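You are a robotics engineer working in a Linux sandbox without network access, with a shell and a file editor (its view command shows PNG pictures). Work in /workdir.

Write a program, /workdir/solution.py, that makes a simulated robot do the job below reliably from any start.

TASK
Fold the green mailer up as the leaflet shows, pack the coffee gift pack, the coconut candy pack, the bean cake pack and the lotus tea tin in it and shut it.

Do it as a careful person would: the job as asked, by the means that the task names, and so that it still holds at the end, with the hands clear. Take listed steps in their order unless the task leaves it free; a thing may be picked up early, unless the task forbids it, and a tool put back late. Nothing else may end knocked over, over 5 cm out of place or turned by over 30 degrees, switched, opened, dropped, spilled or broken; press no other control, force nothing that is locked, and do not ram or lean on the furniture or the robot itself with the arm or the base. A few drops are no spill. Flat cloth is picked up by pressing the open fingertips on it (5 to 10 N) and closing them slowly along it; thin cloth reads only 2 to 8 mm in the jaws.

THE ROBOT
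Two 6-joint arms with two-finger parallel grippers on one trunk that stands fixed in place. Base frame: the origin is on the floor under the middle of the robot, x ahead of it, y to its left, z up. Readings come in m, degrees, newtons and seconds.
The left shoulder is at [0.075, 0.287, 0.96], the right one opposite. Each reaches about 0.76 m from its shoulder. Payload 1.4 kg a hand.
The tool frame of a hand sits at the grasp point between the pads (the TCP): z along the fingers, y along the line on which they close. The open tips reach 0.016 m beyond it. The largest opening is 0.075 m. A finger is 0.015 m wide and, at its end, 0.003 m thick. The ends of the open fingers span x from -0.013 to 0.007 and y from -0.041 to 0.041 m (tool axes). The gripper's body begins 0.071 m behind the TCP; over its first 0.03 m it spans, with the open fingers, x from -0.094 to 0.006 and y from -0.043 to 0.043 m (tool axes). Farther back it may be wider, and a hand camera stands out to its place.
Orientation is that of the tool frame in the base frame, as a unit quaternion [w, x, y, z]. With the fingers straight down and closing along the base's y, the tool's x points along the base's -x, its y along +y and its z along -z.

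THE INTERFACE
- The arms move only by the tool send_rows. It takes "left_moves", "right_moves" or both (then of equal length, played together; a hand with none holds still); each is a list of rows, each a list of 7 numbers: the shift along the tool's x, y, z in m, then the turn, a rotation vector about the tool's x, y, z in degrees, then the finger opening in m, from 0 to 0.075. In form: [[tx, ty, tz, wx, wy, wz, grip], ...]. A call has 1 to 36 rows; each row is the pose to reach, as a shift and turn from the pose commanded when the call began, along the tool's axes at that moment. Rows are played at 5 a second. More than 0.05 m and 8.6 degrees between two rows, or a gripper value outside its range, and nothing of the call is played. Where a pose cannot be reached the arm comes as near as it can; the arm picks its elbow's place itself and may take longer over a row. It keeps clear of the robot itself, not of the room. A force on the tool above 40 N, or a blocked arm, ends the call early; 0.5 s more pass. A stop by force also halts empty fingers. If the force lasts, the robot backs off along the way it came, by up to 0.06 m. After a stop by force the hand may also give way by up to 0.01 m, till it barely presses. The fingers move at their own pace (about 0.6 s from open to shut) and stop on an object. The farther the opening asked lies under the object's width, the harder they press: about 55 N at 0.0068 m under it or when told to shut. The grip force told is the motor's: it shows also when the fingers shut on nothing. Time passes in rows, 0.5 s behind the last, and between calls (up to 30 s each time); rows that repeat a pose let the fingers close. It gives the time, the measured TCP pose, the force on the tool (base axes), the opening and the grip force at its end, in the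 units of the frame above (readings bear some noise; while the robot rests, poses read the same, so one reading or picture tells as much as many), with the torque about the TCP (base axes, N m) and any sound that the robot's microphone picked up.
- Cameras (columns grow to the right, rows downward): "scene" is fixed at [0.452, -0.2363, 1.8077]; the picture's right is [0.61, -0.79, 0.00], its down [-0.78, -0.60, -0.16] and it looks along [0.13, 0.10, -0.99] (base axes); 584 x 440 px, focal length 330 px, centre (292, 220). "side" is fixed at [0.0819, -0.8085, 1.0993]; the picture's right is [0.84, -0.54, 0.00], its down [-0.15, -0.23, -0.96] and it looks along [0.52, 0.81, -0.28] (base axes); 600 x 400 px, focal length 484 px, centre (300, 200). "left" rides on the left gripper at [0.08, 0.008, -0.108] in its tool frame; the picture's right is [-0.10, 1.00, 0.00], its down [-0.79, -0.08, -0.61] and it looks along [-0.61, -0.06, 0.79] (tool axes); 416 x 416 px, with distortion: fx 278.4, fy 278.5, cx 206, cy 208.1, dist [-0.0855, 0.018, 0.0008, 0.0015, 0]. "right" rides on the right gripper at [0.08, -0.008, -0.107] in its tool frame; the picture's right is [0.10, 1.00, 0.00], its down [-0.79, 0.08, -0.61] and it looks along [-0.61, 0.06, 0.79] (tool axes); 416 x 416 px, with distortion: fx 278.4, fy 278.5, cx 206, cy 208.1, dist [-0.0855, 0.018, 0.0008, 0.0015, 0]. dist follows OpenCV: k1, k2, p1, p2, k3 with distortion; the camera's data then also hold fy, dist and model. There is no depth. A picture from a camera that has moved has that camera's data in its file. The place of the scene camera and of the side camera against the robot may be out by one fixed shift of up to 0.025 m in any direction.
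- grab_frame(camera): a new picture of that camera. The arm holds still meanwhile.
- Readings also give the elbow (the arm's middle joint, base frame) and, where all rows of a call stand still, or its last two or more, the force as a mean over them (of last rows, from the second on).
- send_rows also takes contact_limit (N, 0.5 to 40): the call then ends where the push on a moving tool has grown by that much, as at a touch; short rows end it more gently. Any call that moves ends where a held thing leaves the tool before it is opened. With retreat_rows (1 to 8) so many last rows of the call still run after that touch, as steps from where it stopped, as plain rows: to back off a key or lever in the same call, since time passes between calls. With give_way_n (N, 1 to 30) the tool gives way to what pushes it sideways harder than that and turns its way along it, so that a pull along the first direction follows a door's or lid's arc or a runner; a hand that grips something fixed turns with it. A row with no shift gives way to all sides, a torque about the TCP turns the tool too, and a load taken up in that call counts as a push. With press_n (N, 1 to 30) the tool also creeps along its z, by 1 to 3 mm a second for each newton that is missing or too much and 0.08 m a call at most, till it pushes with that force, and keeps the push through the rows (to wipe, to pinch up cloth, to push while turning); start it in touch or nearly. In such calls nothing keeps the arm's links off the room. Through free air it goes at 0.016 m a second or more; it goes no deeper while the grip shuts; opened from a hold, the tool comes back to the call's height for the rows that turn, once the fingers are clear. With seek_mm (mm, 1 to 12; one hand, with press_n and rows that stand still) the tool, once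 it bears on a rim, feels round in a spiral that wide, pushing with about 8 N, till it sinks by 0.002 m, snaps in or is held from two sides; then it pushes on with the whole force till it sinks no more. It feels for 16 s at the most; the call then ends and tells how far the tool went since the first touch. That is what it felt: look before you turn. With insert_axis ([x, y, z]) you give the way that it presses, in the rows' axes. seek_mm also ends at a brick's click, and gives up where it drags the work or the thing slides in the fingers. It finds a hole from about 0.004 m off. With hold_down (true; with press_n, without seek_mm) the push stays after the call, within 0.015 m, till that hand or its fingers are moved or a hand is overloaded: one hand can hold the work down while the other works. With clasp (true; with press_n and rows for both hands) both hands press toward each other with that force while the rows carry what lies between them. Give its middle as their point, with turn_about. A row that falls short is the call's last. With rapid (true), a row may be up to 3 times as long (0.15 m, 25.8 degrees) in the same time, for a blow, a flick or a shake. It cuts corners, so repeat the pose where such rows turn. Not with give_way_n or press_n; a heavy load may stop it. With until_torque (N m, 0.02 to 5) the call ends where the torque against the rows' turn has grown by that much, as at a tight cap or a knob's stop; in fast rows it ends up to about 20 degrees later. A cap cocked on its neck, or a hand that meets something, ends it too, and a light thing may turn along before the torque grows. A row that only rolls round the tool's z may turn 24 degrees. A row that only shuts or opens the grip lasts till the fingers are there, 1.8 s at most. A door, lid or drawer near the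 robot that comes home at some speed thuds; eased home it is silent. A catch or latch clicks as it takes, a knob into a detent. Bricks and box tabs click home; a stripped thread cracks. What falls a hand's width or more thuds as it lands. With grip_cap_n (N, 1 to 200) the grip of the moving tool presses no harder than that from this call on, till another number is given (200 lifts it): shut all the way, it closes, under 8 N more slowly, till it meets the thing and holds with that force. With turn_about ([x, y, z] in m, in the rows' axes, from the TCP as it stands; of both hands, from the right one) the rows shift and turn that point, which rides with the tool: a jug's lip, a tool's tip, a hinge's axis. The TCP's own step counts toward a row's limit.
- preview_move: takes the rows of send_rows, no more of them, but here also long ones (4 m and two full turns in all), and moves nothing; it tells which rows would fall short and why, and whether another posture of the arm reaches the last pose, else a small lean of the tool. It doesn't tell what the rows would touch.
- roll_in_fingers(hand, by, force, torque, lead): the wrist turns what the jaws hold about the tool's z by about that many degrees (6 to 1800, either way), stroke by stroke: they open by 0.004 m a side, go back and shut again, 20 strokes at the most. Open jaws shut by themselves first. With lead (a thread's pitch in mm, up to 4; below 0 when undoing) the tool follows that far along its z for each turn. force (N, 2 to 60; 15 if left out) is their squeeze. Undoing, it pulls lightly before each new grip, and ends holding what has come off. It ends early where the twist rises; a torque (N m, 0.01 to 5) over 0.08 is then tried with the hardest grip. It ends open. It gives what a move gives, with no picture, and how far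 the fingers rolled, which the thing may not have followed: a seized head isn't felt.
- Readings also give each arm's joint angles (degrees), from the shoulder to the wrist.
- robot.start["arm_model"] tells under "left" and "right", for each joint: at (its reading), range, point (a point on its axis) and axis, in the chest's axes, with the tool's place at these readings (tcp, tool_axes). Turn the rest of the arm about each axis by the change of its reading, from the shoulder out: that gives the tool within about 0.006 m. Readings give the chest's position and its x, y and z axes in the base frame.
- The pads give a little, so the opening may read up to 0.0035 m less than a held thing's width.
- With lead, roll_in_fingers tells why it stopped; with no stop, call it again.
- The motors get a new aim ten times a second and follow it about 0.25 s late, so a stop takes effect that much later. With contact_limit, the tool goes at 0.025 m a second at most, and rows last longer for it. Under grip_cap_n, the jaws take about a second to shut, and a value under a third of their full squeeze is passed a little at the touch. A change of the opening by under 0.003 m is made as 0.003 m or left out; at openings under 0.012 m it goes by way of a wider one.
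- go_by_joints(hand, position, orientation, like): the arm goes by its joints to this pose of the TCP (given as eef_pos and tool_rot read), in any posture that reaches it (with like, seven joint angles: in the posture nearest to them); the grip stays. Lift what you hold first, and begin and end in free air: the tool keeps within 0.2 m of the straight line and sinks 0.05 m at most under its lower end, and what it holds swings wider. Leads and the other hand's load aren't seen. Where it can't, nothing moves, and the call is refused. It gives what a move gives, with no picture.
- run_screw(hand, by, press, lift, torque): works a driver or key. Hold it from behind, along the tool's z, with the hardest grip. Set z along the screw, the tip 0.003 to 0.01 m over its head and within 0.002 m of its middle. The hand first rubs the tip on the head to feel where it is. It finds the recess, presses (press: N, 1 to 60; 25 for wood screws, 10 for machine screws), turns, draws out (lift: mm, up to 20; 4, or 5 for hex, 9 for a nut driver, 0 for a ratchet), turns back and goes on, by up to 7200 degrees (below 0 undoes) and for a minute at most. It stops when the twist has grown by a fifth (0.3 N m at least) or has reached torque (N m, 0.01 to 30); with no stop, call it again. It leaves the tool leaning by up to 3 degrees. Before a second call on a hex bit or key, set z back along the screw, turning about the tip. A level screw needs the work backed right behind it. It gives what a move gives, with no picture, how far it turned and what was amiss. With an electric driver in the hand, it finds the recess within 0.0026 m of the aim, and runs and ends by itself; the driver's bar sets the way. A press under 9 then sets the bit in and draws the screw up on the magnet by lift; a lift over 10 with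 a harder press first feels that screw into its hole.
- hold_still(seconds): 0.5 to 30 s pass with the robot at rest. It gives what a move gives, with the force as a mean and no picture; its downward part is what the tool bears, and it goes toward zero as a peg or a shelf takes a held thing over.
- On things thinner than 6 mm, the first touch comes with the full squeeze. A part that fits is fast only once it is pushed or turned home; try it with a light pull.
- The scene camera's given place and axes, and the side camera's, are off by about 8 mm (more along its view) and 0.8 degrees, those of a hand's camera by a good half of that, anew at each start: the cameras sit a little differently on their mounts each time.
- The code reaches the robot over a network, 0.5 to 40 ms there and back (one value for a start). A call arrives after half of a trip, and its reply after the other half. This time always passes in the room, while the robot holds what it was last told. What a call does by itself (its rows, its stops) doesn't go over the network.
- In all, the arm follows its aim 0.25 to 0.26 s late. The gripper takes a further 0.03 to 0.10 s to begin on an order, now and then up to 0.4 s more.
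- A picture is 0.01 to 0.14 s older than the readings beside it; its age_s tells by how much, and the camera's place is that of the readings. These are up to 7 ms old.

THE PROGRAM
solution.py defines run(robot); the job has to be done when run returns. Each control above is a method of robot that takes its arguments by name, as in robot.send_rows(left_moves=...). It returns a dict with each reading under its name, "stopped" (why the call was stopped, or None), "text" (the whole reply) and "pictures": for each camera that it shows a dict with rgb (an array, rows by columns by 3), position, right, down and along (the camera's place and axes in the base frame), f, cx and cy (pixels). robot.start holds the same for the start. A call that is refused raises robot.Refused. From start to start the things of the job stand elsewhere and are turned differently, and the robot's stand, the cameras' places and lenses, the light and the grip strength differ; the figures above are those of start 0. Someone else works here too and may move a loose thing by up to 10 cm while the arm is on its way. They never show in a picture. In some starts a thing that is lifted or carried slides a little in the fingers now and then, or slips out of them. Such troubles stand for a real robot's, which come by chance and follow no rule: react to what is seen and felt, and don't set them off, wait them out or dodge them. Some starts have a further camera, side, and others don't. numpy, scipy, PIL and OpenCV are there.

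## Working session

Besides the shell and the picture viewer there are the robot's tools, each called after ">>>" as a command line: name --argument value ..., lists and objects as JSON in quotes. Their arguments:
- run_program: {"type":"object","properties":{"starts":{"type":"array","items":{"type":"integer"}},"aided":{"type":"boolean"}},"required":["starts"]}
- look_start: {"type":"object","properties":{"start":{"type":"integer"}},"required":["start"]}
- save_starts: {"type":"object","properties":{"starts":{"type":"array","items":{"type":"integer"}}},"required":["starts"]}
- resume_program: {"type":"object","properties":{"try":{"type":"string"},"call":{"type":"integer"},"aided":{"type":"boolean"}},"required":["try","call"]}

Start 0 reads:
clock: 0.0
left_eef_pos: [0.2594, 0.0845, 1.0072]
left_tool_rot: [0.0, 0.002, 1.0, -0.001]
left_contact_force: [-0.4, -0.3, 0.6]
left_moment: [0.04, -0.01, 0.02]
left_finger_gap: 0.0749
left_gripper_force: 0.0
left_joint angles: [41.5, 11.9, 0.0, 85.3, 82.8, 89.9, 41.3]
left_elbow: [0.116, 0.2508, 1.218]
right_eef_pos: [0.2904, -0.1628, 0.9909]
right_tool_rot: [-0.002, -0.002, 1.0, 0.004]
right_contact_force: [-0.6, 0.8, 0.4]
right_moment: [0.03, 0.01, 0.03]
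right_finger_gap: 0.0749
right_gripper_force: 0.0
right_joint angles: [26.3, 7.6, 0.0, 94.0, 78.4, 89.6, 26.2]
right_elbow: [0.1089, -0.276, 1.222]
chest position: [-0.0001, -0.0001, 0.9598]
chest axes: [[1.0, 0.0, 0.0], [0.0, 1.0, 0.0], [0.0, 0.0, 1.0]]
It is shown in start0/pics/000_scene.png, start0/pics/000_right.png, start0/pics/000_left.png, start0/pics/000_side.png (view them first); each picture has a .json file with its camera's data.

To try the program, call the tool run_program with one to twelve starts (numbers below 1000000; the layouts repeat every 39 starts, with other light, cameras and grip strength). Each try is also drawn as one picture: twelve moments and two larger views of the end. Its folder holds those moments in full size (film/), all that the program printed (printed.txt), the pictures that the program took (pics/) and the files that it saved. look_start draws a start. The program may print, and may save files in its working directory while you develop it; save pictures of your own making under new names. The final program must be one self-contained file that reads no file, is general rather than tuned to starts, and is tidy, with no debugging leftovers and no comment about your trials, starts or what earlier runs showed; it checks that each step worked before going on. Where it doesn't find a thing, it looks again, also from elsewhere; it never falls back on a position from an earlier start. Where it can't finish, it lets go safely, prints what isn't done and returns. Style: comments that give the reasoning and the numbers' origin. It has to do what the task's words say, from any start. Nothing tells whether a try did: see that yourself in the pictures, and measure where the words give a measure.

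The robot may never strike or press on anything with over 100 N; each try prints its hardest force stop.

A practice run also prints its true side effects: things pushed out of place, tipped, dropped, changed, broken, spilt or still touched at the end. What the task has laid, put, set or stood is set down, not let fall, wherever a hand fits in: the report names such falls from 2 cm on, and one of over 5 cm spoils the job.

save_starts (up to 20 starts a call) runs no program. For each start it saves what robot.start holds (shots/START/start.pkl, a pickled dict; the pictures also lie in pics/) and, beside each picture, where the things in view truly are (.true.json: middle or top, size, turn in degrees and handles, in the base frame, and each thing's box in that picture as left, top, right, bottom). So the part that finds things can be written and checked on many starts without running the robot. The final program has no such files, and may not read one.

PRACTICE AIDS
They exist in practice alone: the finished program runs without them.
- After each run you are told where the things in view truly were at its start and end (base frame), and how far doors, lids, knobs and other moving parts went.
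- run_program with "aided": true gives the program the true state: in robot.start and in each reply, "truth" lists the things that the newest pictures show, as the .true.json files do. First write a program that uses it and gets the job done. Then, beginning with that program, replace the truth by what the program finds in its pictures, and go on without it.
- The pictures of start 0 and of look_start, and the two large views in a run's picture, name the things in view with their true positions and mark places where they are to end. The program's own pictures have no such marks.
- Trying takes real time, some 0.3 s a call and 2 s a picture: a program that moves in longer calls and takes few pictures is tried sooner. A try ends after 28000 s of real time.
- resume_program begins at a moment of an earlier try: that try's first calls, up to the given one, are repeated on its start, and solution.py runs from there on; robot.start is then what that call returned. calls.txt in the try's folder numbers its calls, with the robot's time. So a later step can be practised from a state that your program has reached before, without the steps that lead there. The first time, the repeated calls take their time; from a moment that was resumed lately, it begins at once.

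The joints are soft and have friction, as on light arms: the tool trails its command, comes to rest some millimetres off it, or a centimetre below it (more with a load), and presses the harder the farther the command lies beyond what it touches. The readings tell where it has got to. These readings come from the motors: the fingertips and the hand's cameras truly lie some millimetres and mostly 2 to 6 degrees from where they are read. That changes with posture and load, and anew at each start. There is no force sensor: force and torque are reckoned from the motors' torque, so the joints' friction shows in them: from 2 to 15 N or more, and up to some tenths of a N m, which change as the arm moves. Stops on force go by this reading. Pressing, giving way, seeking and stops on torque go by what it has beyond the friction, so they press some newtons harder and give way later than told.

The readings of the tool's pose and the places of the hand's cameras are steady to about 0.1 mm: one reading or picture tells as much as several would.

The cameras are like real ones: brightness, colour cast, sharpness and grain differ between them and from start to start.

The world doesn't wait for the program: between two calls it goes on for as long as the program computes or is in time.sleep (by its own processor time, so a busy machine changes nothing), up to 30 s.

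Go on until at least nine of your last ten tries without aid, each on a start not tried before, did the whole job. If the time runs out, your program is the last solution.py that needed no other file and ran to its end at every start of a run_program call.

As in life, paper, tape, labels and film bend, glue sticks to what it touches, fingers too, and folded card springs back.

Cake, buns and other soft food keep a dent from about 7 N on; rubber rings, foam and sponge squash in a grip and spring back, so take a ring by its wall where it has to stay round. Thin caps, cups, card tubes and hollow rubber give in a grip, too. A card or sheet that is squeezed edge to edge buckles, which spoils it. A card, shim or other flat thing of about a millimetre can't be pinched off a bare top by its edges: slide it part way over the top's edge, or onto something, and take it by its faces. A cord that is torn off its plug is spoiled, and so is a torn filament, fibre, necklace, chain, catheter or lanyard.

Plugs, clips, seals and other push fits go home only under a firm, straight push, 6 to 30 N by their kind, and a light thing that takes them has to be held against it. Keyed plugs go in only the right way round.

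```bash
cd /workdir; ls -laR . | head -50; cat start0/pics/*.json; nproc; free -g; python3 -c "import numpy, scipy, cv2, PIL; print(numpy.__version__, scipy.__version__, cv2.__version__, PIL.__version__)"
```

```text
.:
total 16
drwxr-xr-x  4 agent agent 4096 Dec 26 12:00 .
drwxr-xr-x 22 root  root  4096 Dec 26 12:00 ..
drwxr-xr-x  2 agent agent 4096 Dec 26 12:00 pics
drwxr-xr-x  3 agent agent 4096 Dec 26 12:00 start0

./pics:
total 8
drwxr-xr-x 2 agent agent 4096 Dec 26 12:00 .
drwxr-xr-x 4 agent agent 4096 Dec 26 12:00 ..

./start0:
total 12
drwxr-xr-x 3 agent agent 4096 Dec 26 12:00 .
drwxr-xr-x 4 agent agent 4096 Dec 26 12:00 ..
drwxr-xr-x 2 agent agent 4096 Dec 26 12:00 pics

./start0/pics:
total 1380
drwxr-xr-x 2 agent agent   4096 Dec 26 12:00 .
drwxr-xr-x 3 agent agent   4096 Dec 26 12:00 ..
-rw-r--r-- 1 agent agent    277 Jan  1  1970 000_left.json
-rw-r--r-- 1 agent agent 270950 Jan  1  1970 000_left.png
-rw-r--r-- 1 agent agent    274 Jan  1  1970 000_right.json
-rw-r--r-- 1 agent agent 253524 Jan  1  1970 000_right.png
-rw-r--r-- 1 agent agent    195 Jan  1  1970 000_scene.json
-rw-r--r-- 1 agent agent 451627 Jan  1  1970 000_scene.png
-rw-r--r-- 1 agent agent    199 Jan  1  1970 000_side.json
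-rw-r--r-- 1 agent agent 404651 Jan  1  1970 000_side.png
{"position": [0.1797, 0.0929, 1.1145], "right": [0.1018, 0.9948, -0.0013], "down": [0.7862, -0.0796, 0.6129], "along": [0.6096, -0.0635, -0.7902], "f": 278.4, "cx": 206.0, "cy": 208.1, "fy": 278.5, "dist": [-0.0855, 0.018, 0.0008, 0.0015, 0], "model": "radial", "age_s": 0.034}{"position": [0.2115, -0.1719, 1.0981], "right": [-0.099, 0.9951, 0.008], "down": [0.7884, 0.0736, 0.6108], "along": [0.6072, 0.0668, -0.7918], "f": 278.4, "cx": 206.0, "cy": 208.1, "fy": 278.5, "dist": [-0.0855, 0.018, 0.0008, 0.0015, 0], "model": "radial", "age_s": 0.042}{"position": [0.452, -0.2363, 1.8077], "right": [0.6076, -0.7943, 0.0], "down": [-0.784, -0.5997, -0.1606], "along": [0.1276, 0.0976, -0.987], "f": 329.9, "cx": 292.0, "cy": 220.0, "age_s": 0.04}{"position": [0.0819, -0.8085, 1.0993], "right": [0.8392, -0.5438, 0.0], "down": [-0.1506, -0.2324, -0.9609], "along": [0.5225, 0.8064, -0.2769], "f": 484.4, "cx": 300.0, "cy": 200.0, "age_s": 0.031}2
               total        used        free      shared  buff/cache   available
Mem:               3           0           3           0           0           3
Swap:              0           0           0
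2.3.5 1.16.1 4.12.0 12.3.0
```

View /workdir/start0/pics/000_scene.png

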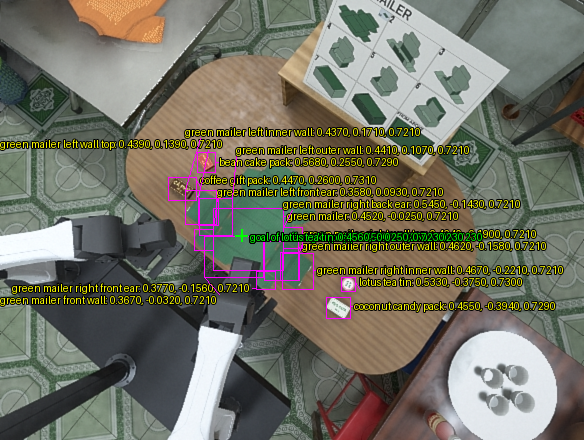

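View /workdir/start0/pics/000_side.png

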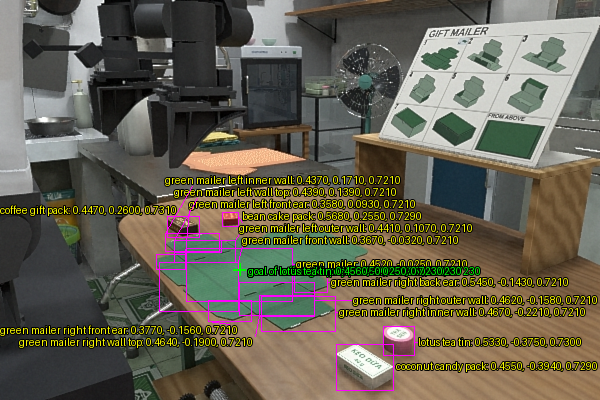

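View /workdir/start0/pics/000_left.png

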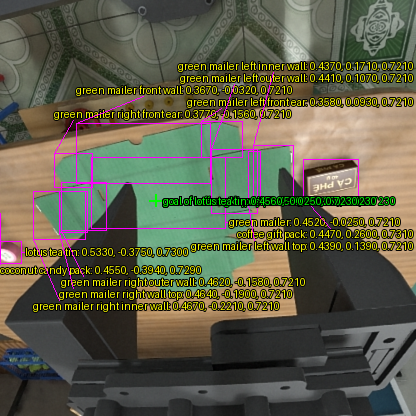

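View /workdir/start0/pics/000_right.png

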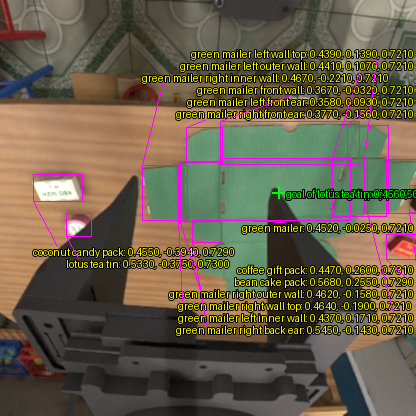

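>>> save_starts --starts '[0,1,2,3,4,5,6,7,8,9,10,11,12,13,14,15,16,17,18,19]'

```text
shots/0: start.pkl, pics/000_scene.true.json, pics/000_right.true.json, pics/000_left.true.json, pics/000_side.true.json
shots/1: start.pkl, pics/000_scene.true.json, pics/000_right.true.json, pics/000_left.true.json, pics/000_side.true.json
shots/2: start.pkl, pics/000_scene.true.json, pics/000_right.true.json, pics/000_left.true.json, pics/000_side.true.json
shots/3: start.pkl, pics/000_scene.true.json, pics/000_right.true.json, pics/000_left.true.json, pics/000_side.true.json
shots/4: start.pkl, pics/000_scene.true.json, pics/000_right.true.json, pics/000_left.true.json, pics/000_side.true.json
shots/5: start.pkl, pics/000_scene.true.json, pics/000_right.true.json, pics/000_left.true.json, pics/000_side.true.json
shots/6: start.pkl, pics/000_scene.true.json, pics/000_right.true.json, pics/000_left.true.json, pics/000_side.true.json
shots/7: start.pkl, pics/000_scene.true.json, pics/000_right.true.json, pics/000_left.true.json, pics/000_side.true.json
shots/8: start.pkl, pics/000_scene.true.json, pics/000_right.true.json, pics/000_left.true.json, pics/000_side.true.json
shots/9: start.pkl, pics/000_scene.true.json, pics/000_right.true.json, pics/000_left.true.json, pics/000_side.true.json
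shots/10: start.pkl, pics/000_scene.true.json, pics/000_right.true.json, pics/000_left.true.json, pics/000_side.true.json
shots/11: start.pkl, pics/000_scene.true.json, pics/000_right.true.json, pics/000_left.true.json, pics/000_side.true.json
shots/12: start.pkl, pics/000_scene.true.json, pics/000_right.true.json, pics/000_left.true.json, pics/000_side.true.json
shots/13: start.pkl, pics/000_scene.true.json, pics/000_right.true.json, pics/000_left.true.json, pics/000_side.true.json
shots/14: start.pkl, pics/000_scene.true.json, pics/000_right.true.json, pics/000_left.true.json, pics/000_side.true.json
shots/15: start.pkl, pics/000_scene.true.json, pics/000_right.true.json, pics/000_left.true.json, pics/000_side.true.json
shots/16: start.pkl, pics/000_scene.true.json, pics/000_right.true.json, pics/000_left.true.json, pics/000_side.true.json
shots/17: start.pkl, pics/000_scene.true.json, pics/000_right.true.json, pics/000_left.true.json, pics/000_side.true.json
shots/18: start.pkl, pics/000_scene.true.json, pics/000_right.true.json, pics/000_left.true.json, pics/000_side.true.json
shots/19: start.pkl, pics/000_scene.true.json, pics/000_right.true.json, pics/000_left.true.json, pics/000_side.true.json
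```

>>> save_starts --starts '[20,21,22,23,24,25,26,27,28,29,30,31,32,33,34,35,36,37,38]'

```text
shots/20: start.pkl, pics/000_scene.true.json, pics/000_right.true.json, pics/000_left.true.json, pics/000_side.true.json
shots/21: start.pkl, pics/000_scene.true.json, pics/000_right.true.json, pics/000_left.true.json, pics/000_side.true.json
shots/22: start.pkl, pics/000_scene.true.json, pics/000_right.true.json, pics/000_left.true.json, pics/000_side.true.json
shots/23: start.pkl, pics/000_scene.true.json, pics/000_right.true.json, pics/000_left.true.json, pics/000_side.true.json
shots/24: start.pkl, pics/000_scene.true.json, pics/000_right.true.json, pics/000_left.true.json, pics/000_side.true.json
shots/25: start.pkl, pics/000_scene.true.json, pics/000_right.true.json, pics/000_left.true.json, pics/000_side.true.json
shots/26: start.pkl, pics/000_scene.true.json, pics/000_right.true.json, pics/000_left.true.json, pics/000_side.true.json
shots/27: start.pkl, pics/000_scene.true.json, pics/000_right.true.json, pics/000_left.true.json, pics/000_side.true.json
shots/28: start.pkl, pics/000_scene.true.json, pics/000_right.true.json, pics/000_left.true.json, pics/000_side.true.json
shots/29: start.pkl, pics/000_scene.true.json, pics/000_right.true.json, pics/000_left.true.json, pics/000_side.true.json
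shots/30: start.pkl, pics/000_scene.true.json, pics/000_right.true.json, pics/000_left.true.json, pics/000_side.true.json
shots/31: start.pkl, pics/000_scene.true.json, pics/000_right.true.json, pics/000_left.true.json, pics/000_side.true.json
shots/32: start.pkl, pics/000_scene.true.json, pics/000_right.true.json, pics/000_left.true.json, pics/000_side.true.json
shots/33: start.pkl, pics/000_scene.true.json, pics/000_right.true.json, pics/000_left.true.json, pics/000_side.true.json
shots/34: start.pkl, pics/000_scene.true.json, pics/000_right.true.json, pics/000_left.true.json, pics/000_side.true.json
shots/35: start.pkl, pics/000_scene.true.json, pics/000_right.true.json, pics/000_left.true.json, pics/000_side.true.json
shots/36: start.pkl, pics/000_scene.true.json, pics/000_right.true.json, pics/000_left.true.json, pics/000_side.true.json
shots/37: start.pkl, pics/000_scene.true.json, pics/000_right.true.json, pics/000_left.true.json, pics/000_side.true.json
shots/38: start.pkl, pics/000_scene.true.json, pics/000_right.true.json, pics/000_left.true.json, pics/000_side.true.json
```

```bash
cd /workdir; ls -R shots/0; python3 -c "
import pickle, json
d=pickle.load(open('shots/0/start.pkl','rb'))
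for k,v in d.items():
    if k=='pictures':
        for c,p in v.items(): print(c,{a:(b if a!='rgb' else b.shape) for a,b in p.items()})
    else: print(k, v)
"; for c in scene left right side; do echo $c; python3 -c "
import json
d=json.load(open('shots/0/pics/000_$c.true.json'))
print(type(d))
for e in (d if isinstance(d,list) else d.items()): print(e)
"; done
```

```text
shots/0:
pics
start.pkl

shots/0/pics:
000_left.json
000_left.png
000_left.true.json
000_right.json
000_right.png
000_right.true.json
000_scene.json
000_scene.png
000_scene.true.json
000_side.json
000_side.png
000_side.true.json
stopped None
text clock: 0.0
left_eef_pos: [0.2594, 0.0845, 1.0072]
left_tool_rot: [0.0, 0.002, 1.0, -0.001]
left_contact_force: [-0.4, -0.3, 0.6]
left_moment: [0.04, -0.01, 0.02]
left_finger_gap: 0.0749
left_gripper_force: 0.0
left_joint angles: [41.5, 11.9, 0.0, 85.3, 82.8, 89.9, 41.3]
left_elbow: [0.116, 0.2508, 1.218]
right_eef_pos: [0.2904, -0.1628, 0.9909]
right_tool_rot: [-0.002, -0.002, 1.0, 0.004]
right_contact_force: [-0.6, 0.8, 0.4]
right_moment: [0.03, 0.01, 0.03]
right_finger_gap: 0.0749
right_gripper_force: 0.0
right_joint angles: [26.3, 7.6, 0.0, 94.0, 78.4, 89.6, 26.2]
right_elbow: [0.1089, -0.276, 1.222]
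chest position: [-0.0001, -0.0001, 0.9598]
chest axes: [[1.0, 0.0, 0.0], [0.0, 1.0, 0.0], [0.0, 0.0, 1.0]]
clock 0.0
left_eef_pos [0.2594, 0.0845, 1.0072]
left_tool_rot [0.0, 0.002, 1.0, -0.001]
left_contact_force [-0.4, -0.3, 0.6]
left_moment [0.04, -0.01, 0.02]
left_finger_gap 0.0749
left_gripper_force 0.0
left_joint angles [41.5, 11.9, 0.0, 85.3, 82.8, 89.9, 41.3]
left_elbow [0.116, 0.2508, 1.218]
right_eef_pos [0.2904, -0.1628, 0.9909]
right_tool_rot [-0.002, -0.002, 1.0, 0.004]
right_contact_force [-0.6, 0.8, 0.4]
right_moment [0.03, 0.01, 0.03]
right_finger_gap 0.0749
right_gripper_force 0.0
right_joint angles [26.3, 7.6, 0.0, 94.0, 78.4, 89.6, 26.2]
right_elbow [0.1089, -0.276, 1.222]
chest position [-0.0001, -0.0001, 0.9598]
chest axes [[1.0, 0.0, 0.0], [0.0, 1.0, 0.0], [0.0, 0.0, 1.0]]
scene {'position': array([ 0.452 , -0.2363,  1.8077]), 'right': array([ 0.6076, -0.7943,  0.    ]), 'down': array([-0.784 , -0.5997, -0.1606]), 'along': array([ 0.1276,  0.0976, -0.987 ]), 'f': 329.9, 'cx': 292.0, 'cy': 220.0, 'age_s': 0.04, 'rgb': (440, 584, 3)}
right {'position': array([ 0.2115, -0.1719,  1.0981]), 'right': array([-0.099 ,  0.9951,  0.008 ]), 'down': array([0.7884, 0.0736, 0.6108]), 'along': array([ 0.6072,  0.0668, -0.7918]), 'f': 278.4, 'cx': 206.0, 'cy': 208.1, 'fy': 278.5, 'dist': array([-0.0855,  0.018 ,  0.0008,  0.0015,  0.    ]), 'model': 'radial', 'age_s': 0.042, 'rgb': (416, 416, 3)}
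left {'position': array([0.1797, 0.0929, 1.1145]), 'right': array([ 0.1018,  0.9948, -0.0013]), 'down': array([ 0.7862, -0.0796,  0.6129]), 'along': array([ 0.6096, -0.0635, -0.7902]), 'f': 278.4, 'cx': 206.0, 'cy': 208.1, 'fy': 278.5, 'dist': array([-0.0855,  0.018 ,  0.0008,  0.0015,  0.    ]), 'model': 'radial', 'age_s': 0.034, 'rgb': (416, 416, 3)}
side {'position': array([ 0.0819, -0.8085,  1.0993]), 'right': array([ 0.8392, -0.5438,  0.    ]), 'down': array([-0.1506, -0.2324, -0.9609]), 'along': array([ 0.5225,  0.8064, -0.2769]), 'f': 484.4, 'cx': 300.0, 'cy': 200.0, 'age_s': 0.031, 'rgb': (400, 600, 3)}
arm_model {'left': {'at': [41.47, 11.86, 0.0, 85.27, 82.79, 89.89, 41.3], 'range': [[-148.0, 173.0], [-88.0, 118.0], [0.0, 0.0], [2.0, 175.0], [-88.0, 88.0], [2.0, 178.0], [-118.0, 118.0]], 'point': [[0.06, 0.3, -0.0409], [0.075, 0.2867, 0.0], [0.075, 0.2867, 0.0], [0.1156, 0.2508, 0.2584], [0.3033, 0.0849, 0.2875], [0.3331, 0.0587, 0.2136], [0.3034, 0.0848, 0.1782]], 'axis': [[0.0, 0.0, -1.0], [0.6622, 0.7493, 0.0], [0.0, 0.0, 0.0], [0.6622, 0.7493, 0.0], [0.6622, 0.7493, 0.0], [0.7493, -0.6622, 0.0016], [0.0001, 0.0025, 1.0]], 'slides': [False, False, False, False, False, False, False], 'tcp': [0.2594, 0.0846, 0.0472], 'tool_axes': [[-1.0, 0.003, 0.0001], [0.003, 1.0, -0.0025], [-0.0001, -0.0025, -1.0]]}, 'right': {'at': [26.33, 7.62, 0.0, 93.99, 78.41, 89.59, 26.17], 'range': [[-148.0, 173.0], [-88.0, 118.0], [0.0, 0.0], [2.0, 175.0], [-88.0, 88.0], [2.0, 178.0], [-118.0, 118.0]], 'point': [[0.06, -0.3, -0.0409], [0.0779, -0.2911, 0.0], [0.0779, -0.2911, 0.0], [0.1093, -0.2756, 0.2617], [0.3352, -0.1638, 0.2712], [0.3706, -0.1463, 0.1972], [0.3351, -0.1636, 0.1619]], 'axis': [[0.0, 0.0, 1.0], [-0.4435, 0.8963, 0.0], [0.0, 0.0, 0.0], [-0.4435, 0.8963, 0.0], [-0.4435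, 0.8963, 0.0], [-0.8963, -0.4435, 0.0003], [-0.0034, 0.0063, -1.0]], 'slides': [False, False, False, False, False, False, False], 'tcp': [0.2906, -0.1629, 0.031], 'tool_axes': [[-1.0, -0.0027, 0.0034], [-0.0027, 1.0, 0.0064], [-0.0034, 0.0063, -1.0]]}}
scene
<class 'dict'>
('time_s', 0.0)
('things', [{'name': 'green mailer', 'centre': [0.452, -0.025, 0.721], 'size': [0.206, 0.113, 0.003], 'yaw': -86.0, 'tilt': 0, 'foot_top_z': [0.72, 0.723], 'box': [213, 208, 283, 270]}, {'name': 'coffee gift pack', 'centre': [0.447, 0.26, 0.731], 'size': [0.08, 0.042, 0.022], 'yaw': -84.0, 'tilt': 0, 'foot_top_z': [0.72, 0.742], 'box': [168, 177, 196, 200]}, {'name': 'green mailer inside', 'top': [0.456, -0.025, 0.723], 'size': [0.162, 0.086], 'yaw': -86.0}, {'name': 'coconut candy pack', 'centre': [0.455, -0.394, 0.729], 'size': [0.066, 0.038, 0.018], 'yaw': -84.0, 'tilt': 0, 'foot_top_z': [0.72, 0.738], 'box': [326, 297, 350, 318]}, {'name': 'bean cake pack', 'centre': [0.568, 0.255, 0.729], 'size': [0.056, 0.036, 0.018], 'yaw': -110.0, 'tilt': 0, 'foot_top_z': [0.72, 0.738], 'box': [197, 152, 215, 172]}, {'name': 'lotus tea tin', 'centre': [0.533, -0.375, 0.73], 'size': [0.042, 0.042, 0.021], 'yaw': 12.0, 'tilt': 0, 'foot_top_z': [0.72, 0.741], 'box': [341, 277, 355, 291]}, {'name': 'green mailer right front ear', 'centre': [0.377, -0.156, 0.721], 'handles': [[0.383, -0.176, 0.721]], 'moves': 'turns', 'axis': [-1.0, -0.08, 0.0], 'pivot': [0.373, -0.132, 0.721], 'now': -0.0, 'shut_open': [90.0, 0.0], 'box': [256, 271, 275, 289]}, {'name': 'green mailer left front ear', 'centre': [0.358, 0.093, 0.721], 'handles': [[0.361, 0.112, 0.721]], 'moves': 'turns', 'axis': [1.0, 0.08, 0.0], 'pivot': [0.358, 0.068, 0.721], 'now': -0.0, 'shut_open': [90.0, 0.0], 'box': [194, 229, 213, 250]}, {'name':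 'green mailer front wall', 'centre': [0.367, -0.032, 0.721], 'moves': 'turns', 'axis': [-0.08, 1.0, 0.0], 'pivot': [0.395, -0.03, 0.721], 'now': 0.0, 'shut_open': [90.0, 0.0], 'box': [204, 236, 263, 277]}, {'name': 'green mailer right outer wall', 'centre': [0.462, -0.158, 0.721], 'moves': 'turns', 'axis': [-1.0, -0.08, 0.0], 'pivot': [0.46, -0.128, 0.721], 'now': -0.0, 'shut_open': [90.0, 0.0], 'box': [264, 241, 298, 280]}, {'name': 'green mailer right wall top', 'centre': [0.464, -0.19, 0.721], 'moves': 'turns', 'axis': [-1.0, -0.08, 0.0], 'pivot': [0.464, -0.186, 0.721], 'now': 0.0, 'shut_open': [90.0, 0.0], 'box': [280, 252, 299, 280]}, {'name': 'green mailer right inner wall', 'centre': [0.467, -0.221, 0.721], 'handles': [[0.468, -0.242, 0.721]], 'moves': 'turns', 'axis': [-1.0, -0.08, 0.0], 'pivot': [0.465, -0.193, 0.721], 'now': 0.0, 'shut_open': [90.0, 0.0], 'box': [282, 253, 313, 289]}, {'name': 'green mailer left outer wall', 'centre': [0.441, 0.107, 0.721], 'moves': 'turns', 'axis': [1.0, 0.08, 0.0], 'pivot': [0.444, 0.078, 0.721], 'now': -0.0, 'shut_open': [90.0, 0.0], 'box': [199, 198, 232, 235]}, {'name': 'green mailer left wall top', 'centre': [0.439, 0.139, 0.721], 'moves': 'turns', 'axis': [1.0, 0.08, 0.0], 'pivot': [0.439, 0.135, 0.721], 'now': 0.0, 'shut_open': [90.0, 0.0], 'box': [198, 198, 218, 225]}, {'name': 'green mailer left inner wall', 'centre': [0.437, 0.171, 0.721], 'handles': [[0.435, 0.191, 0.721]], 'moves': 'turns', 'axis': [1.0, 0.08, 0.0], 'pivot': [0.439, 0.142, 0.721], 'now': 0.0, 'shut_open': [90.0, 0.0], 'box': [185, 190, 216, 224]}, {'name': 'green mailer right back ear', 'centre': [0.545, -0.143, 0.721], 'handles': [[0.543, -0.163, 0.721]], 'moves': 'turns', 'axis': [-1.0, -0.08, 0.0], 'pivot': [0.545, -0.118, 0.721], 'now': 0.0,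 'shut_open': [90.0, 0.0], 'box': [283, 227, 302, 248]}])
left
<class 'dict'>
('time_s', 0.0)
('things', [{'name': 'green mailer', 'centre': [0.452, -0.025, 0.721], 'size': [0.206, 0.113, 0.003], 'yaw': -86.0, 'tilt': 0, 'foot_top_z': [0.72, 0.723], 'box': [91, 157, 225, 228]}, {'name': 'coffee gift pack', 'centre': [0.447, 0.26, 0.731], 'size': [0.08, 0.042, 0.022], 'yaw': -84.0, 'tilt': 0, 'foot_top_z': [0.72, 0.742], 'box': [303, 159, 358, 197]}, {'name': 'green mailer inside', 'top': [0.456, -0.025, 0.723], 'size': [0.162, 0.086], 'yaw': -86.0}, {'name': 'coconut candy pack', 'centre': [0.455, -0.394, 0.729], 'size': [0.066, 0.038, 0.018], 'yaw': -84.0, 'tilt': 0, 'foot_top_z': [0.72, 0.738], 'box': [-12, 213, 0, 234]}, {'name': 'bean cake pack', 'centre': [0.568, 0.255, 0.729], 'size': [0.056, 0.036, 0.018], 'yaw': -110.0, 'tilt': 0, 'foot_top_z': [0.72, 0.738]}, {'name': 'lotus tea tin', 'centre': [0.533, -0.375, 0.73], 'size': [0.042, 0.042, 0.021], 'yaw': 12.0, 'tilt': 0, 'foot_top_z': [0.72, 0.741], 'box': [-4, 241, 21, 263]}, {'name': 'green mailer right front ear', 'centre': [0.377, -0.156, 0.721], 'handles': [[0.383, -0.176, 0.721]], 'moves': 'turns', 'axis': [-1.0, -0.08, 0.0], 'pivot': [0.373, -0.132, 0.721], 'now': -0.0, 'shut_open': [90.0, 0.0], 'box': [54, 153, 92, 187]}, {'name': 'green mailer left front ear', 'centre': [0.358, 0.093, 0.721], 'handles': [[0.361, 0.112, 0.721]], 'moves': 'turns', 'axis': [1.0, 0.08, 0.0], 'pivot': [0.358, 0.068, 0.721], 'now': -0.0, 'shut_open': [90.0, 0.0], 'box': [201, 121, 242, 157]}, {'name': 'green mailer front wall', 'centre': [0.367, -0.032, 0.721], 'moves': 'turns', 'axis': [-0.08, 1.0, 0.0], 'pivot': [0.395, -0.03, 0.721], 'now': 0.0, 'shut_open': [90.0, 0.0], 'box': [76, 123, 210, 183]}, {'name': 'green mailer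 right outer wall', 'centre': [0.462, -0.158, 0.721], 'moves': 'turns', 'axis': [-1.0, -0.08, 0.0], 'pivot': [0.46, -0.128, 0.721], 'now': -0.0, 'shut_open': [90.0, 0.0], 'box': [61, 182, 106, 230]}, {'name': 'green mailer right wall top', 'centre': [0.464, -0.19, 0.721], 'moves': 'turns', 'axis': [-1.0, -0.08, 0.0], 'pivot': [0.464, -0.186, 0.721], 'now': 0.0, 'shut_open': [90.0, 0.0], 'box': [59, 191, 87, 232]}, {'name': 'green mailer right inner wall', 'centre': [0.467, -0.221, 0.721], 'handles': [[0.468, -0.242, 0.721]], 'moves': 'turns', 'axis': [-1.0, -0.08, 0.0], 'pivot': [0.465, -0.193, 0.721], 'now': 0.0, 'shut_open': [90.0, 0.0], 'box': [33, 191, 85, 239]}, {'name': 'green mailer left outer wall', 'centre': [0.441, 0.107, 0.721], 'moves': 'turns', 'axis': [1.0, 0.08, 0.0], 'pivot': [0.444, 0.078, 0.721], 'now': -0.0, 'shut_open': [90.0, 0.0], 'box': [211, 149, 257, 213]}, {'name': 'green mailer left wall top', 'centre': [0.439, 0.139, 0.721], 'moves': 'turns', 'axis': [1.0, 0.08, 0.0], 'pivot': [0.439, 0.135, 0.721], 'now': 0.0, 'shut_open': [90.0, 0.0], 'box': [248, 151, 260, 205]}, {'name': 'green mailer left inner wall', 'centre': [0.437, 0.171, 0.721], 'handles': [[0.435, 0.191, 0.721]], 'moves': 'turns', 'axis': [1.0, 0.08, 0.0], 'pivot': [0.439, 0.142, 0.721], 'now': 0.0, 'shut_open': [90.0, 0.0], 'box': [253, 145, 293, 205]}, {'name': 'green mailer right back ear', 'centre': [0.545, -0.143, 0.721], 'handles': [[0.543, -0.163, 0.721]], 'moves': 'turns', 'axis': [-1.0, -0.08, 0.0], 'pivot': [0.545, -0.118, 0.721], 'now': 0.0, 'shut_open': [90.0, 0.0]}])
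right
<class 'dict'>
('time_s', 0.0)
('things', [{'name': 'green mailer', 'centre': [0.452, -0.025, 0.721], 'size': [0.206, 0.113, 0.003], 'yaw': -86.0, 'tilt': 0, 'foot_top_z': [0.72, 0.723], 'box': [219, 158, 350, 220]}, {'name': 'coffee gift pack', 'centre': [0.447, 0.26, 0.731], 'size': [0.08, 0.042, 0.022], 'yaw': -84.0, 'tilt': 0, 'foot_top_z': [0.72, 0.742], 'box': [409, 185, 426, 212]}, {'name': 'green mailer inside', 'top': [0.456, -0.025, 0.723], 'size': [0.162, 0.086], 'yaw': -86.0}, {'name': 'coconut candy pack', 'centre': [0.455, -0.394, 0.729], 'size': [0.066, 0.038, 0.018], 'yaw': -84.0, 'tilt': 0, 'foot_top_z': [0.72, 0.738], 'box': [33, 174, 82, 201]}, {'name': 'bean cake pack', 'centre': [0.568, 0.255, 0.729], 'size': [0.056, 0.036, 0.018], 'yaw': -110.0, 'tilt': 0, 'foot_top_z': [0.72, 0.738], 'box': [386, 234, 422, 259]}, {'name': 'lotus tea tin', 'centre': [0.533, -0.375, 0.73], 'size': [0.042, 0.042, 0.021], 'yaw': 12.0, 'tilt': 0, 'foot_top_z': [0.72, 0.741], 'box': [66, 213, 91, 236]}, {'name': 'green mailer right front ear', 'centre': [0.377, -0.156, 0.721], 'handles': [[0.383, -0.176, 0.721]], 'moves': 'turns', 'axis': [-1.0, -0.08, 0.0], 'pivot': [0.373, -0.132, 0.721], 'now': -0.0, 'shut_open': [90.0, 0.0], 'box': [186, 127, 222, 162]}, {'name': 'green mailer left front ear', 'centre': [0.358, 0.093, 0.721], 'handles': [[0.361, 0.112, 0.721]], 'moves': 'turns', 'axis': [1.0, 0.08, 0.0], 'pivot': [0.358, 0.068, 0.721], 'now': -0.0, 'shut_open': [90.0, 0.0], 'box': [347, 125, 388, 159]}, {'name': 'green mailer front wall', 'centre': [0.367, -0.032, 0.721], 'moves': 'turns', 'axis': [-0.08, 1.0, 0.0], 'pivot': [0.395, -0.03, 0.721], 'now': 0.0, 'shut_open': [90.0, 0.0], 'box': [220, 121, 359, 164]}, {'name': 'green mailer right outer wall', 'centre':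 [0.462, -0.158, 0.721], 'moves': 'turns', 'axis': [-1.0, -0.08, 0.0], 'pivot': [0.46, -0.128, 0.721], 'now': -0.0, 'shut_open': [90.0, 0.0], 'box': [180, 161, 219, 221]}, {'name': 'green mailer right wall top', 'centre': [0.464, -0.19, 0.721], 'moves': 'turns', 'axis': [-1.0, -0.08, 0.0], 'pivot': [0.464, -0.186, 0.721], 'now': 0.0, 'shut_open': [90.0, 0.0], 'box': [178, 165, 187, 220]}, {'name': 'green mailer right inner wall', 'centre': [0.467, -0.221, 0.721], 'handles': [[0.468, -0.242, 0.721]], 'moves': 'turns', 'axis': [-1.0, -0.08, 0.0], 'pivot': [0.465, -0.193, 0.721], 'now': 0.0, 'shut_open': [90.0, 0.0], 'box': [142, 165, 183, 220]}, {'name': 'green mailer left outer wall', 'centre': [0.441, 0.107, 0.721], 'moves': 'turns', 'axis': [1.0, 0.08, 0.0], 'pivot': [0.444, 0.078, 0.721], 'now': -0.0, 'shut_open': [90.0, 0.0], 'box': [332, 157, 386, 216]}, {'name': 'green mailer left wall top', 'centre': [0.439, 0.139, 0.721], 'moves': 'turns', 'axis': [1.0, 0.08, 0.0], 'pivot': [0.439, 0.135, 0.721], 'now': 0.0, 'shut_open': [90.0, 0.0], 'box': [364, 159, 388, 213]}, {'name': 'green mailer left inner wall', 'centre': [0.437, 0.171, 0.721], 'handles': [[0.435, 0.191, 0.721]], 'moves': 'turns', 'axis': [1.0, 0.08, 0.0], 'pivot': [0.439, 0.142, 0.721], 'now': 0.0, 'shut_open': [90.0, 0.0], 'box': [367, 159, 420, 213]}, {'name': 'green mailer right back ear', 'centre': [0.545, -0.143, 0.721], 'handles': [[0.543, -0.163, 0.721]], 'moves': 'turns', 'axis': [-1.0, -0.08, 0.0], 'pivot': [0.545, -0.118, 0.721], 'now': 0.0, 'shut_open': [90.0, 0.0], 'box': [192, 220, 221, 242]}])
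side
<class 'dict'>
('time_s', 0.0)
('things', [{'name': 'green mailer', 'centre': [0.452, -0.025, 0.721], 'size': [0.206, 0.113, 0.003], 'yaw': -86.0, 'tilt': 0, 'foot_top_z': [0.72, 0.723], 'box': [186, 248, 292, 301]}, {'name': 'coffee gift pack', 'centre': [0.447, 0.26, 0.731], 'size': [0.08, 0.042, 0.022], 'yaw': -84.0, 'tilt': 0, 'foot_top_z': [0.72, 0.742], 'box': [167, 216, 199, 237]}, {'name': 'green mailer inside', 'top': [0.456, -0.025, 0.723], 'size': [0.162, 0.086], 'yaw': -86.0}, {'name': 'coconut candy pack', 'centre': [0.455, -0.394, 0.729], 'size': [0.066, 0.038, 0.018], 'yaw': -84.0, 'tilt': 0, 'foot_top_z': [0.72, 0.738], 'box': [336, 344, 393, 390]}, {'name': 'bean cake pack', 'centre': [0.568, 0.255, 0.729], 'size': [0.056, 0.036, 0.018], 'yaw': -110.0, 'tilt': 0, 'foot_top_z': [0.72, 0.738], 'box': [222, 212, 238, 226]}, {'name': 'lotus tea tin', 'centre': [0.533, -0.375, 0.73], 'size': [0.042, 0.042, 0.021], 'yaw': 12.0, 'tilt': 0, 'foot_top_z': [0.72, 0.741], 'box': [383, 326, 414, 355]}, {'name': 'green mailer right front ear', 'centre': [0.377, -0.156, 0.721], 'handles': [[0.383, -0.176, 0.721]], 'moves': 'turns', 'axis': [-1.0, -0.08, 0.0], 'pivot': [0.373, -0.132, 0.721], 'now': -0.0, 'shut_open': [90.0, 0.0], 'box': [208, 300, 251, 321]}, {'name': 'green mailer left front ear', 'centre': [0.358, 0.093, 0.721], 'handles': [[0.361, 0.112, 0.721]], 'moves': 'turns', 'axis': [1.0, 0.08, 0.0], 'pivot': [0.358, 0.068, 0.721], 'now': -0.0, 'shut_open': [90.0, 0.0], 'box': [156, 254, 185, 269]}, {'name': 'green mailer front wall', 'centre': [0.367, -0.032, 0.721], 'moves': 'turns', 'axis': [-0.08, 1.0, 0.0], 'pivot': [0.395, -0.03, 0.721], 'now': 0.0, 'shut_open': [90.0, 0.0], 'box': [159, 262, 238, 311]}, {'name': 'green mailer right outer wall', 'centre':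 [0.462, -0.158, 0.721], 'moves': 'turns', 'axis': [-1.0, -0.08, 0.0], 'pivot': [0.46, -0.128, 0.721], 'now': -0.0, 'shut_open': [90.0, 0.0], 'box': [239, 282, 314, 315]}, {'name': 'green mailer right wall top', 'centre': [0.464, -0.19, 0.721], 'moves': 'turns', 'axis': [-1.0, -0.08, 0.0], 'pivot': [0.464, -0.186, 0.721], 'now': 0.0, 'shut_open': [90.0, 0.0], 'box': [259, 295, 314, 316]}, {'name': 'green mailer right inner wall', 'centre': [0.467, -0.221, 0.721], 'handles': [[0.468, -0.242, 0.721]], 'moves': 'turns', 'axis': [-1.0, -0.08, 0.0], 'pivot': [0.465, -0.193, 0.721], 'now': 0.0, 'shut_open': [90.0, 0.0], 'box': [261, 296, 335, 331]}, {'name': 'green mailer left outer wall', 'centre': [0.441, 0.107, 0.721], 'moves': 'turns', 'axis': [1.0, 0.08, 0.0], 'pivot': [0.444, 0.078, 0.721], 'now': -0.0, 'shut_open': [90.0, 0.0], 'box': [174, 240, 235, 262]}, {'name': 'green mailer left wall top', 'centre': [0.439, 0.139, 0.721], 'moves': 'turns', 'axis': [1.0, 0.08, 0.0], 'pivot': [0.439, 0.135, 0.721], 'now': 0.0, 'shut_open': [90.0, 0.0], 'box': [174, 240, 221, 252]}, {'name': 'green mailer left inner wall', 'centre': [0.437, 0.171, 0.721], 'handles': [[0.435, 0.191, 0.721]], 'moves': 'turns', 'axis': [1.0, 0.08, 0.0], 'pivot': [0.439, 0.142, 0.721], 'now': 0.0, 'shut_open': [90.0, 0.0], 'box': [165, 233, 219, 251]}, {'name': 'green mailer right back ear', 'centre': [0.545, -0.143, 0.721], 'handles': [[0.543, -0.163, 0.721]], 'moves': 'turns', 'axis': [-1.0, -0.08, 0.0], 'pivot': [0.545, -0.118, 0.721], 'now': 0.0, 'shut_open': [90.0, 0.0], 'box': [294, 274, 327, 292]}])
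```

```bash
cd /workdir; mkdir -p v; python3 -c "
from PIL import Image
im=Image.open('shots/0/pics/000_side.png'); im.crop((370,10,600,180)).resize((1380,1020),Image.LANCZOS).save('v/leaf_side.png')
im=Image.open('shots/0/pics/000_scene.png'); im.crop((290,0,520,180)).resize((1380,1080),Image.LANCZOS).rotate(20).save('v/leaf_scene.png')
im.crop((150,130,380,330)).resize((1150,1000),Image.LANCZOS).save('v/blank_scene.png')
"
```

```text
(no output)
```

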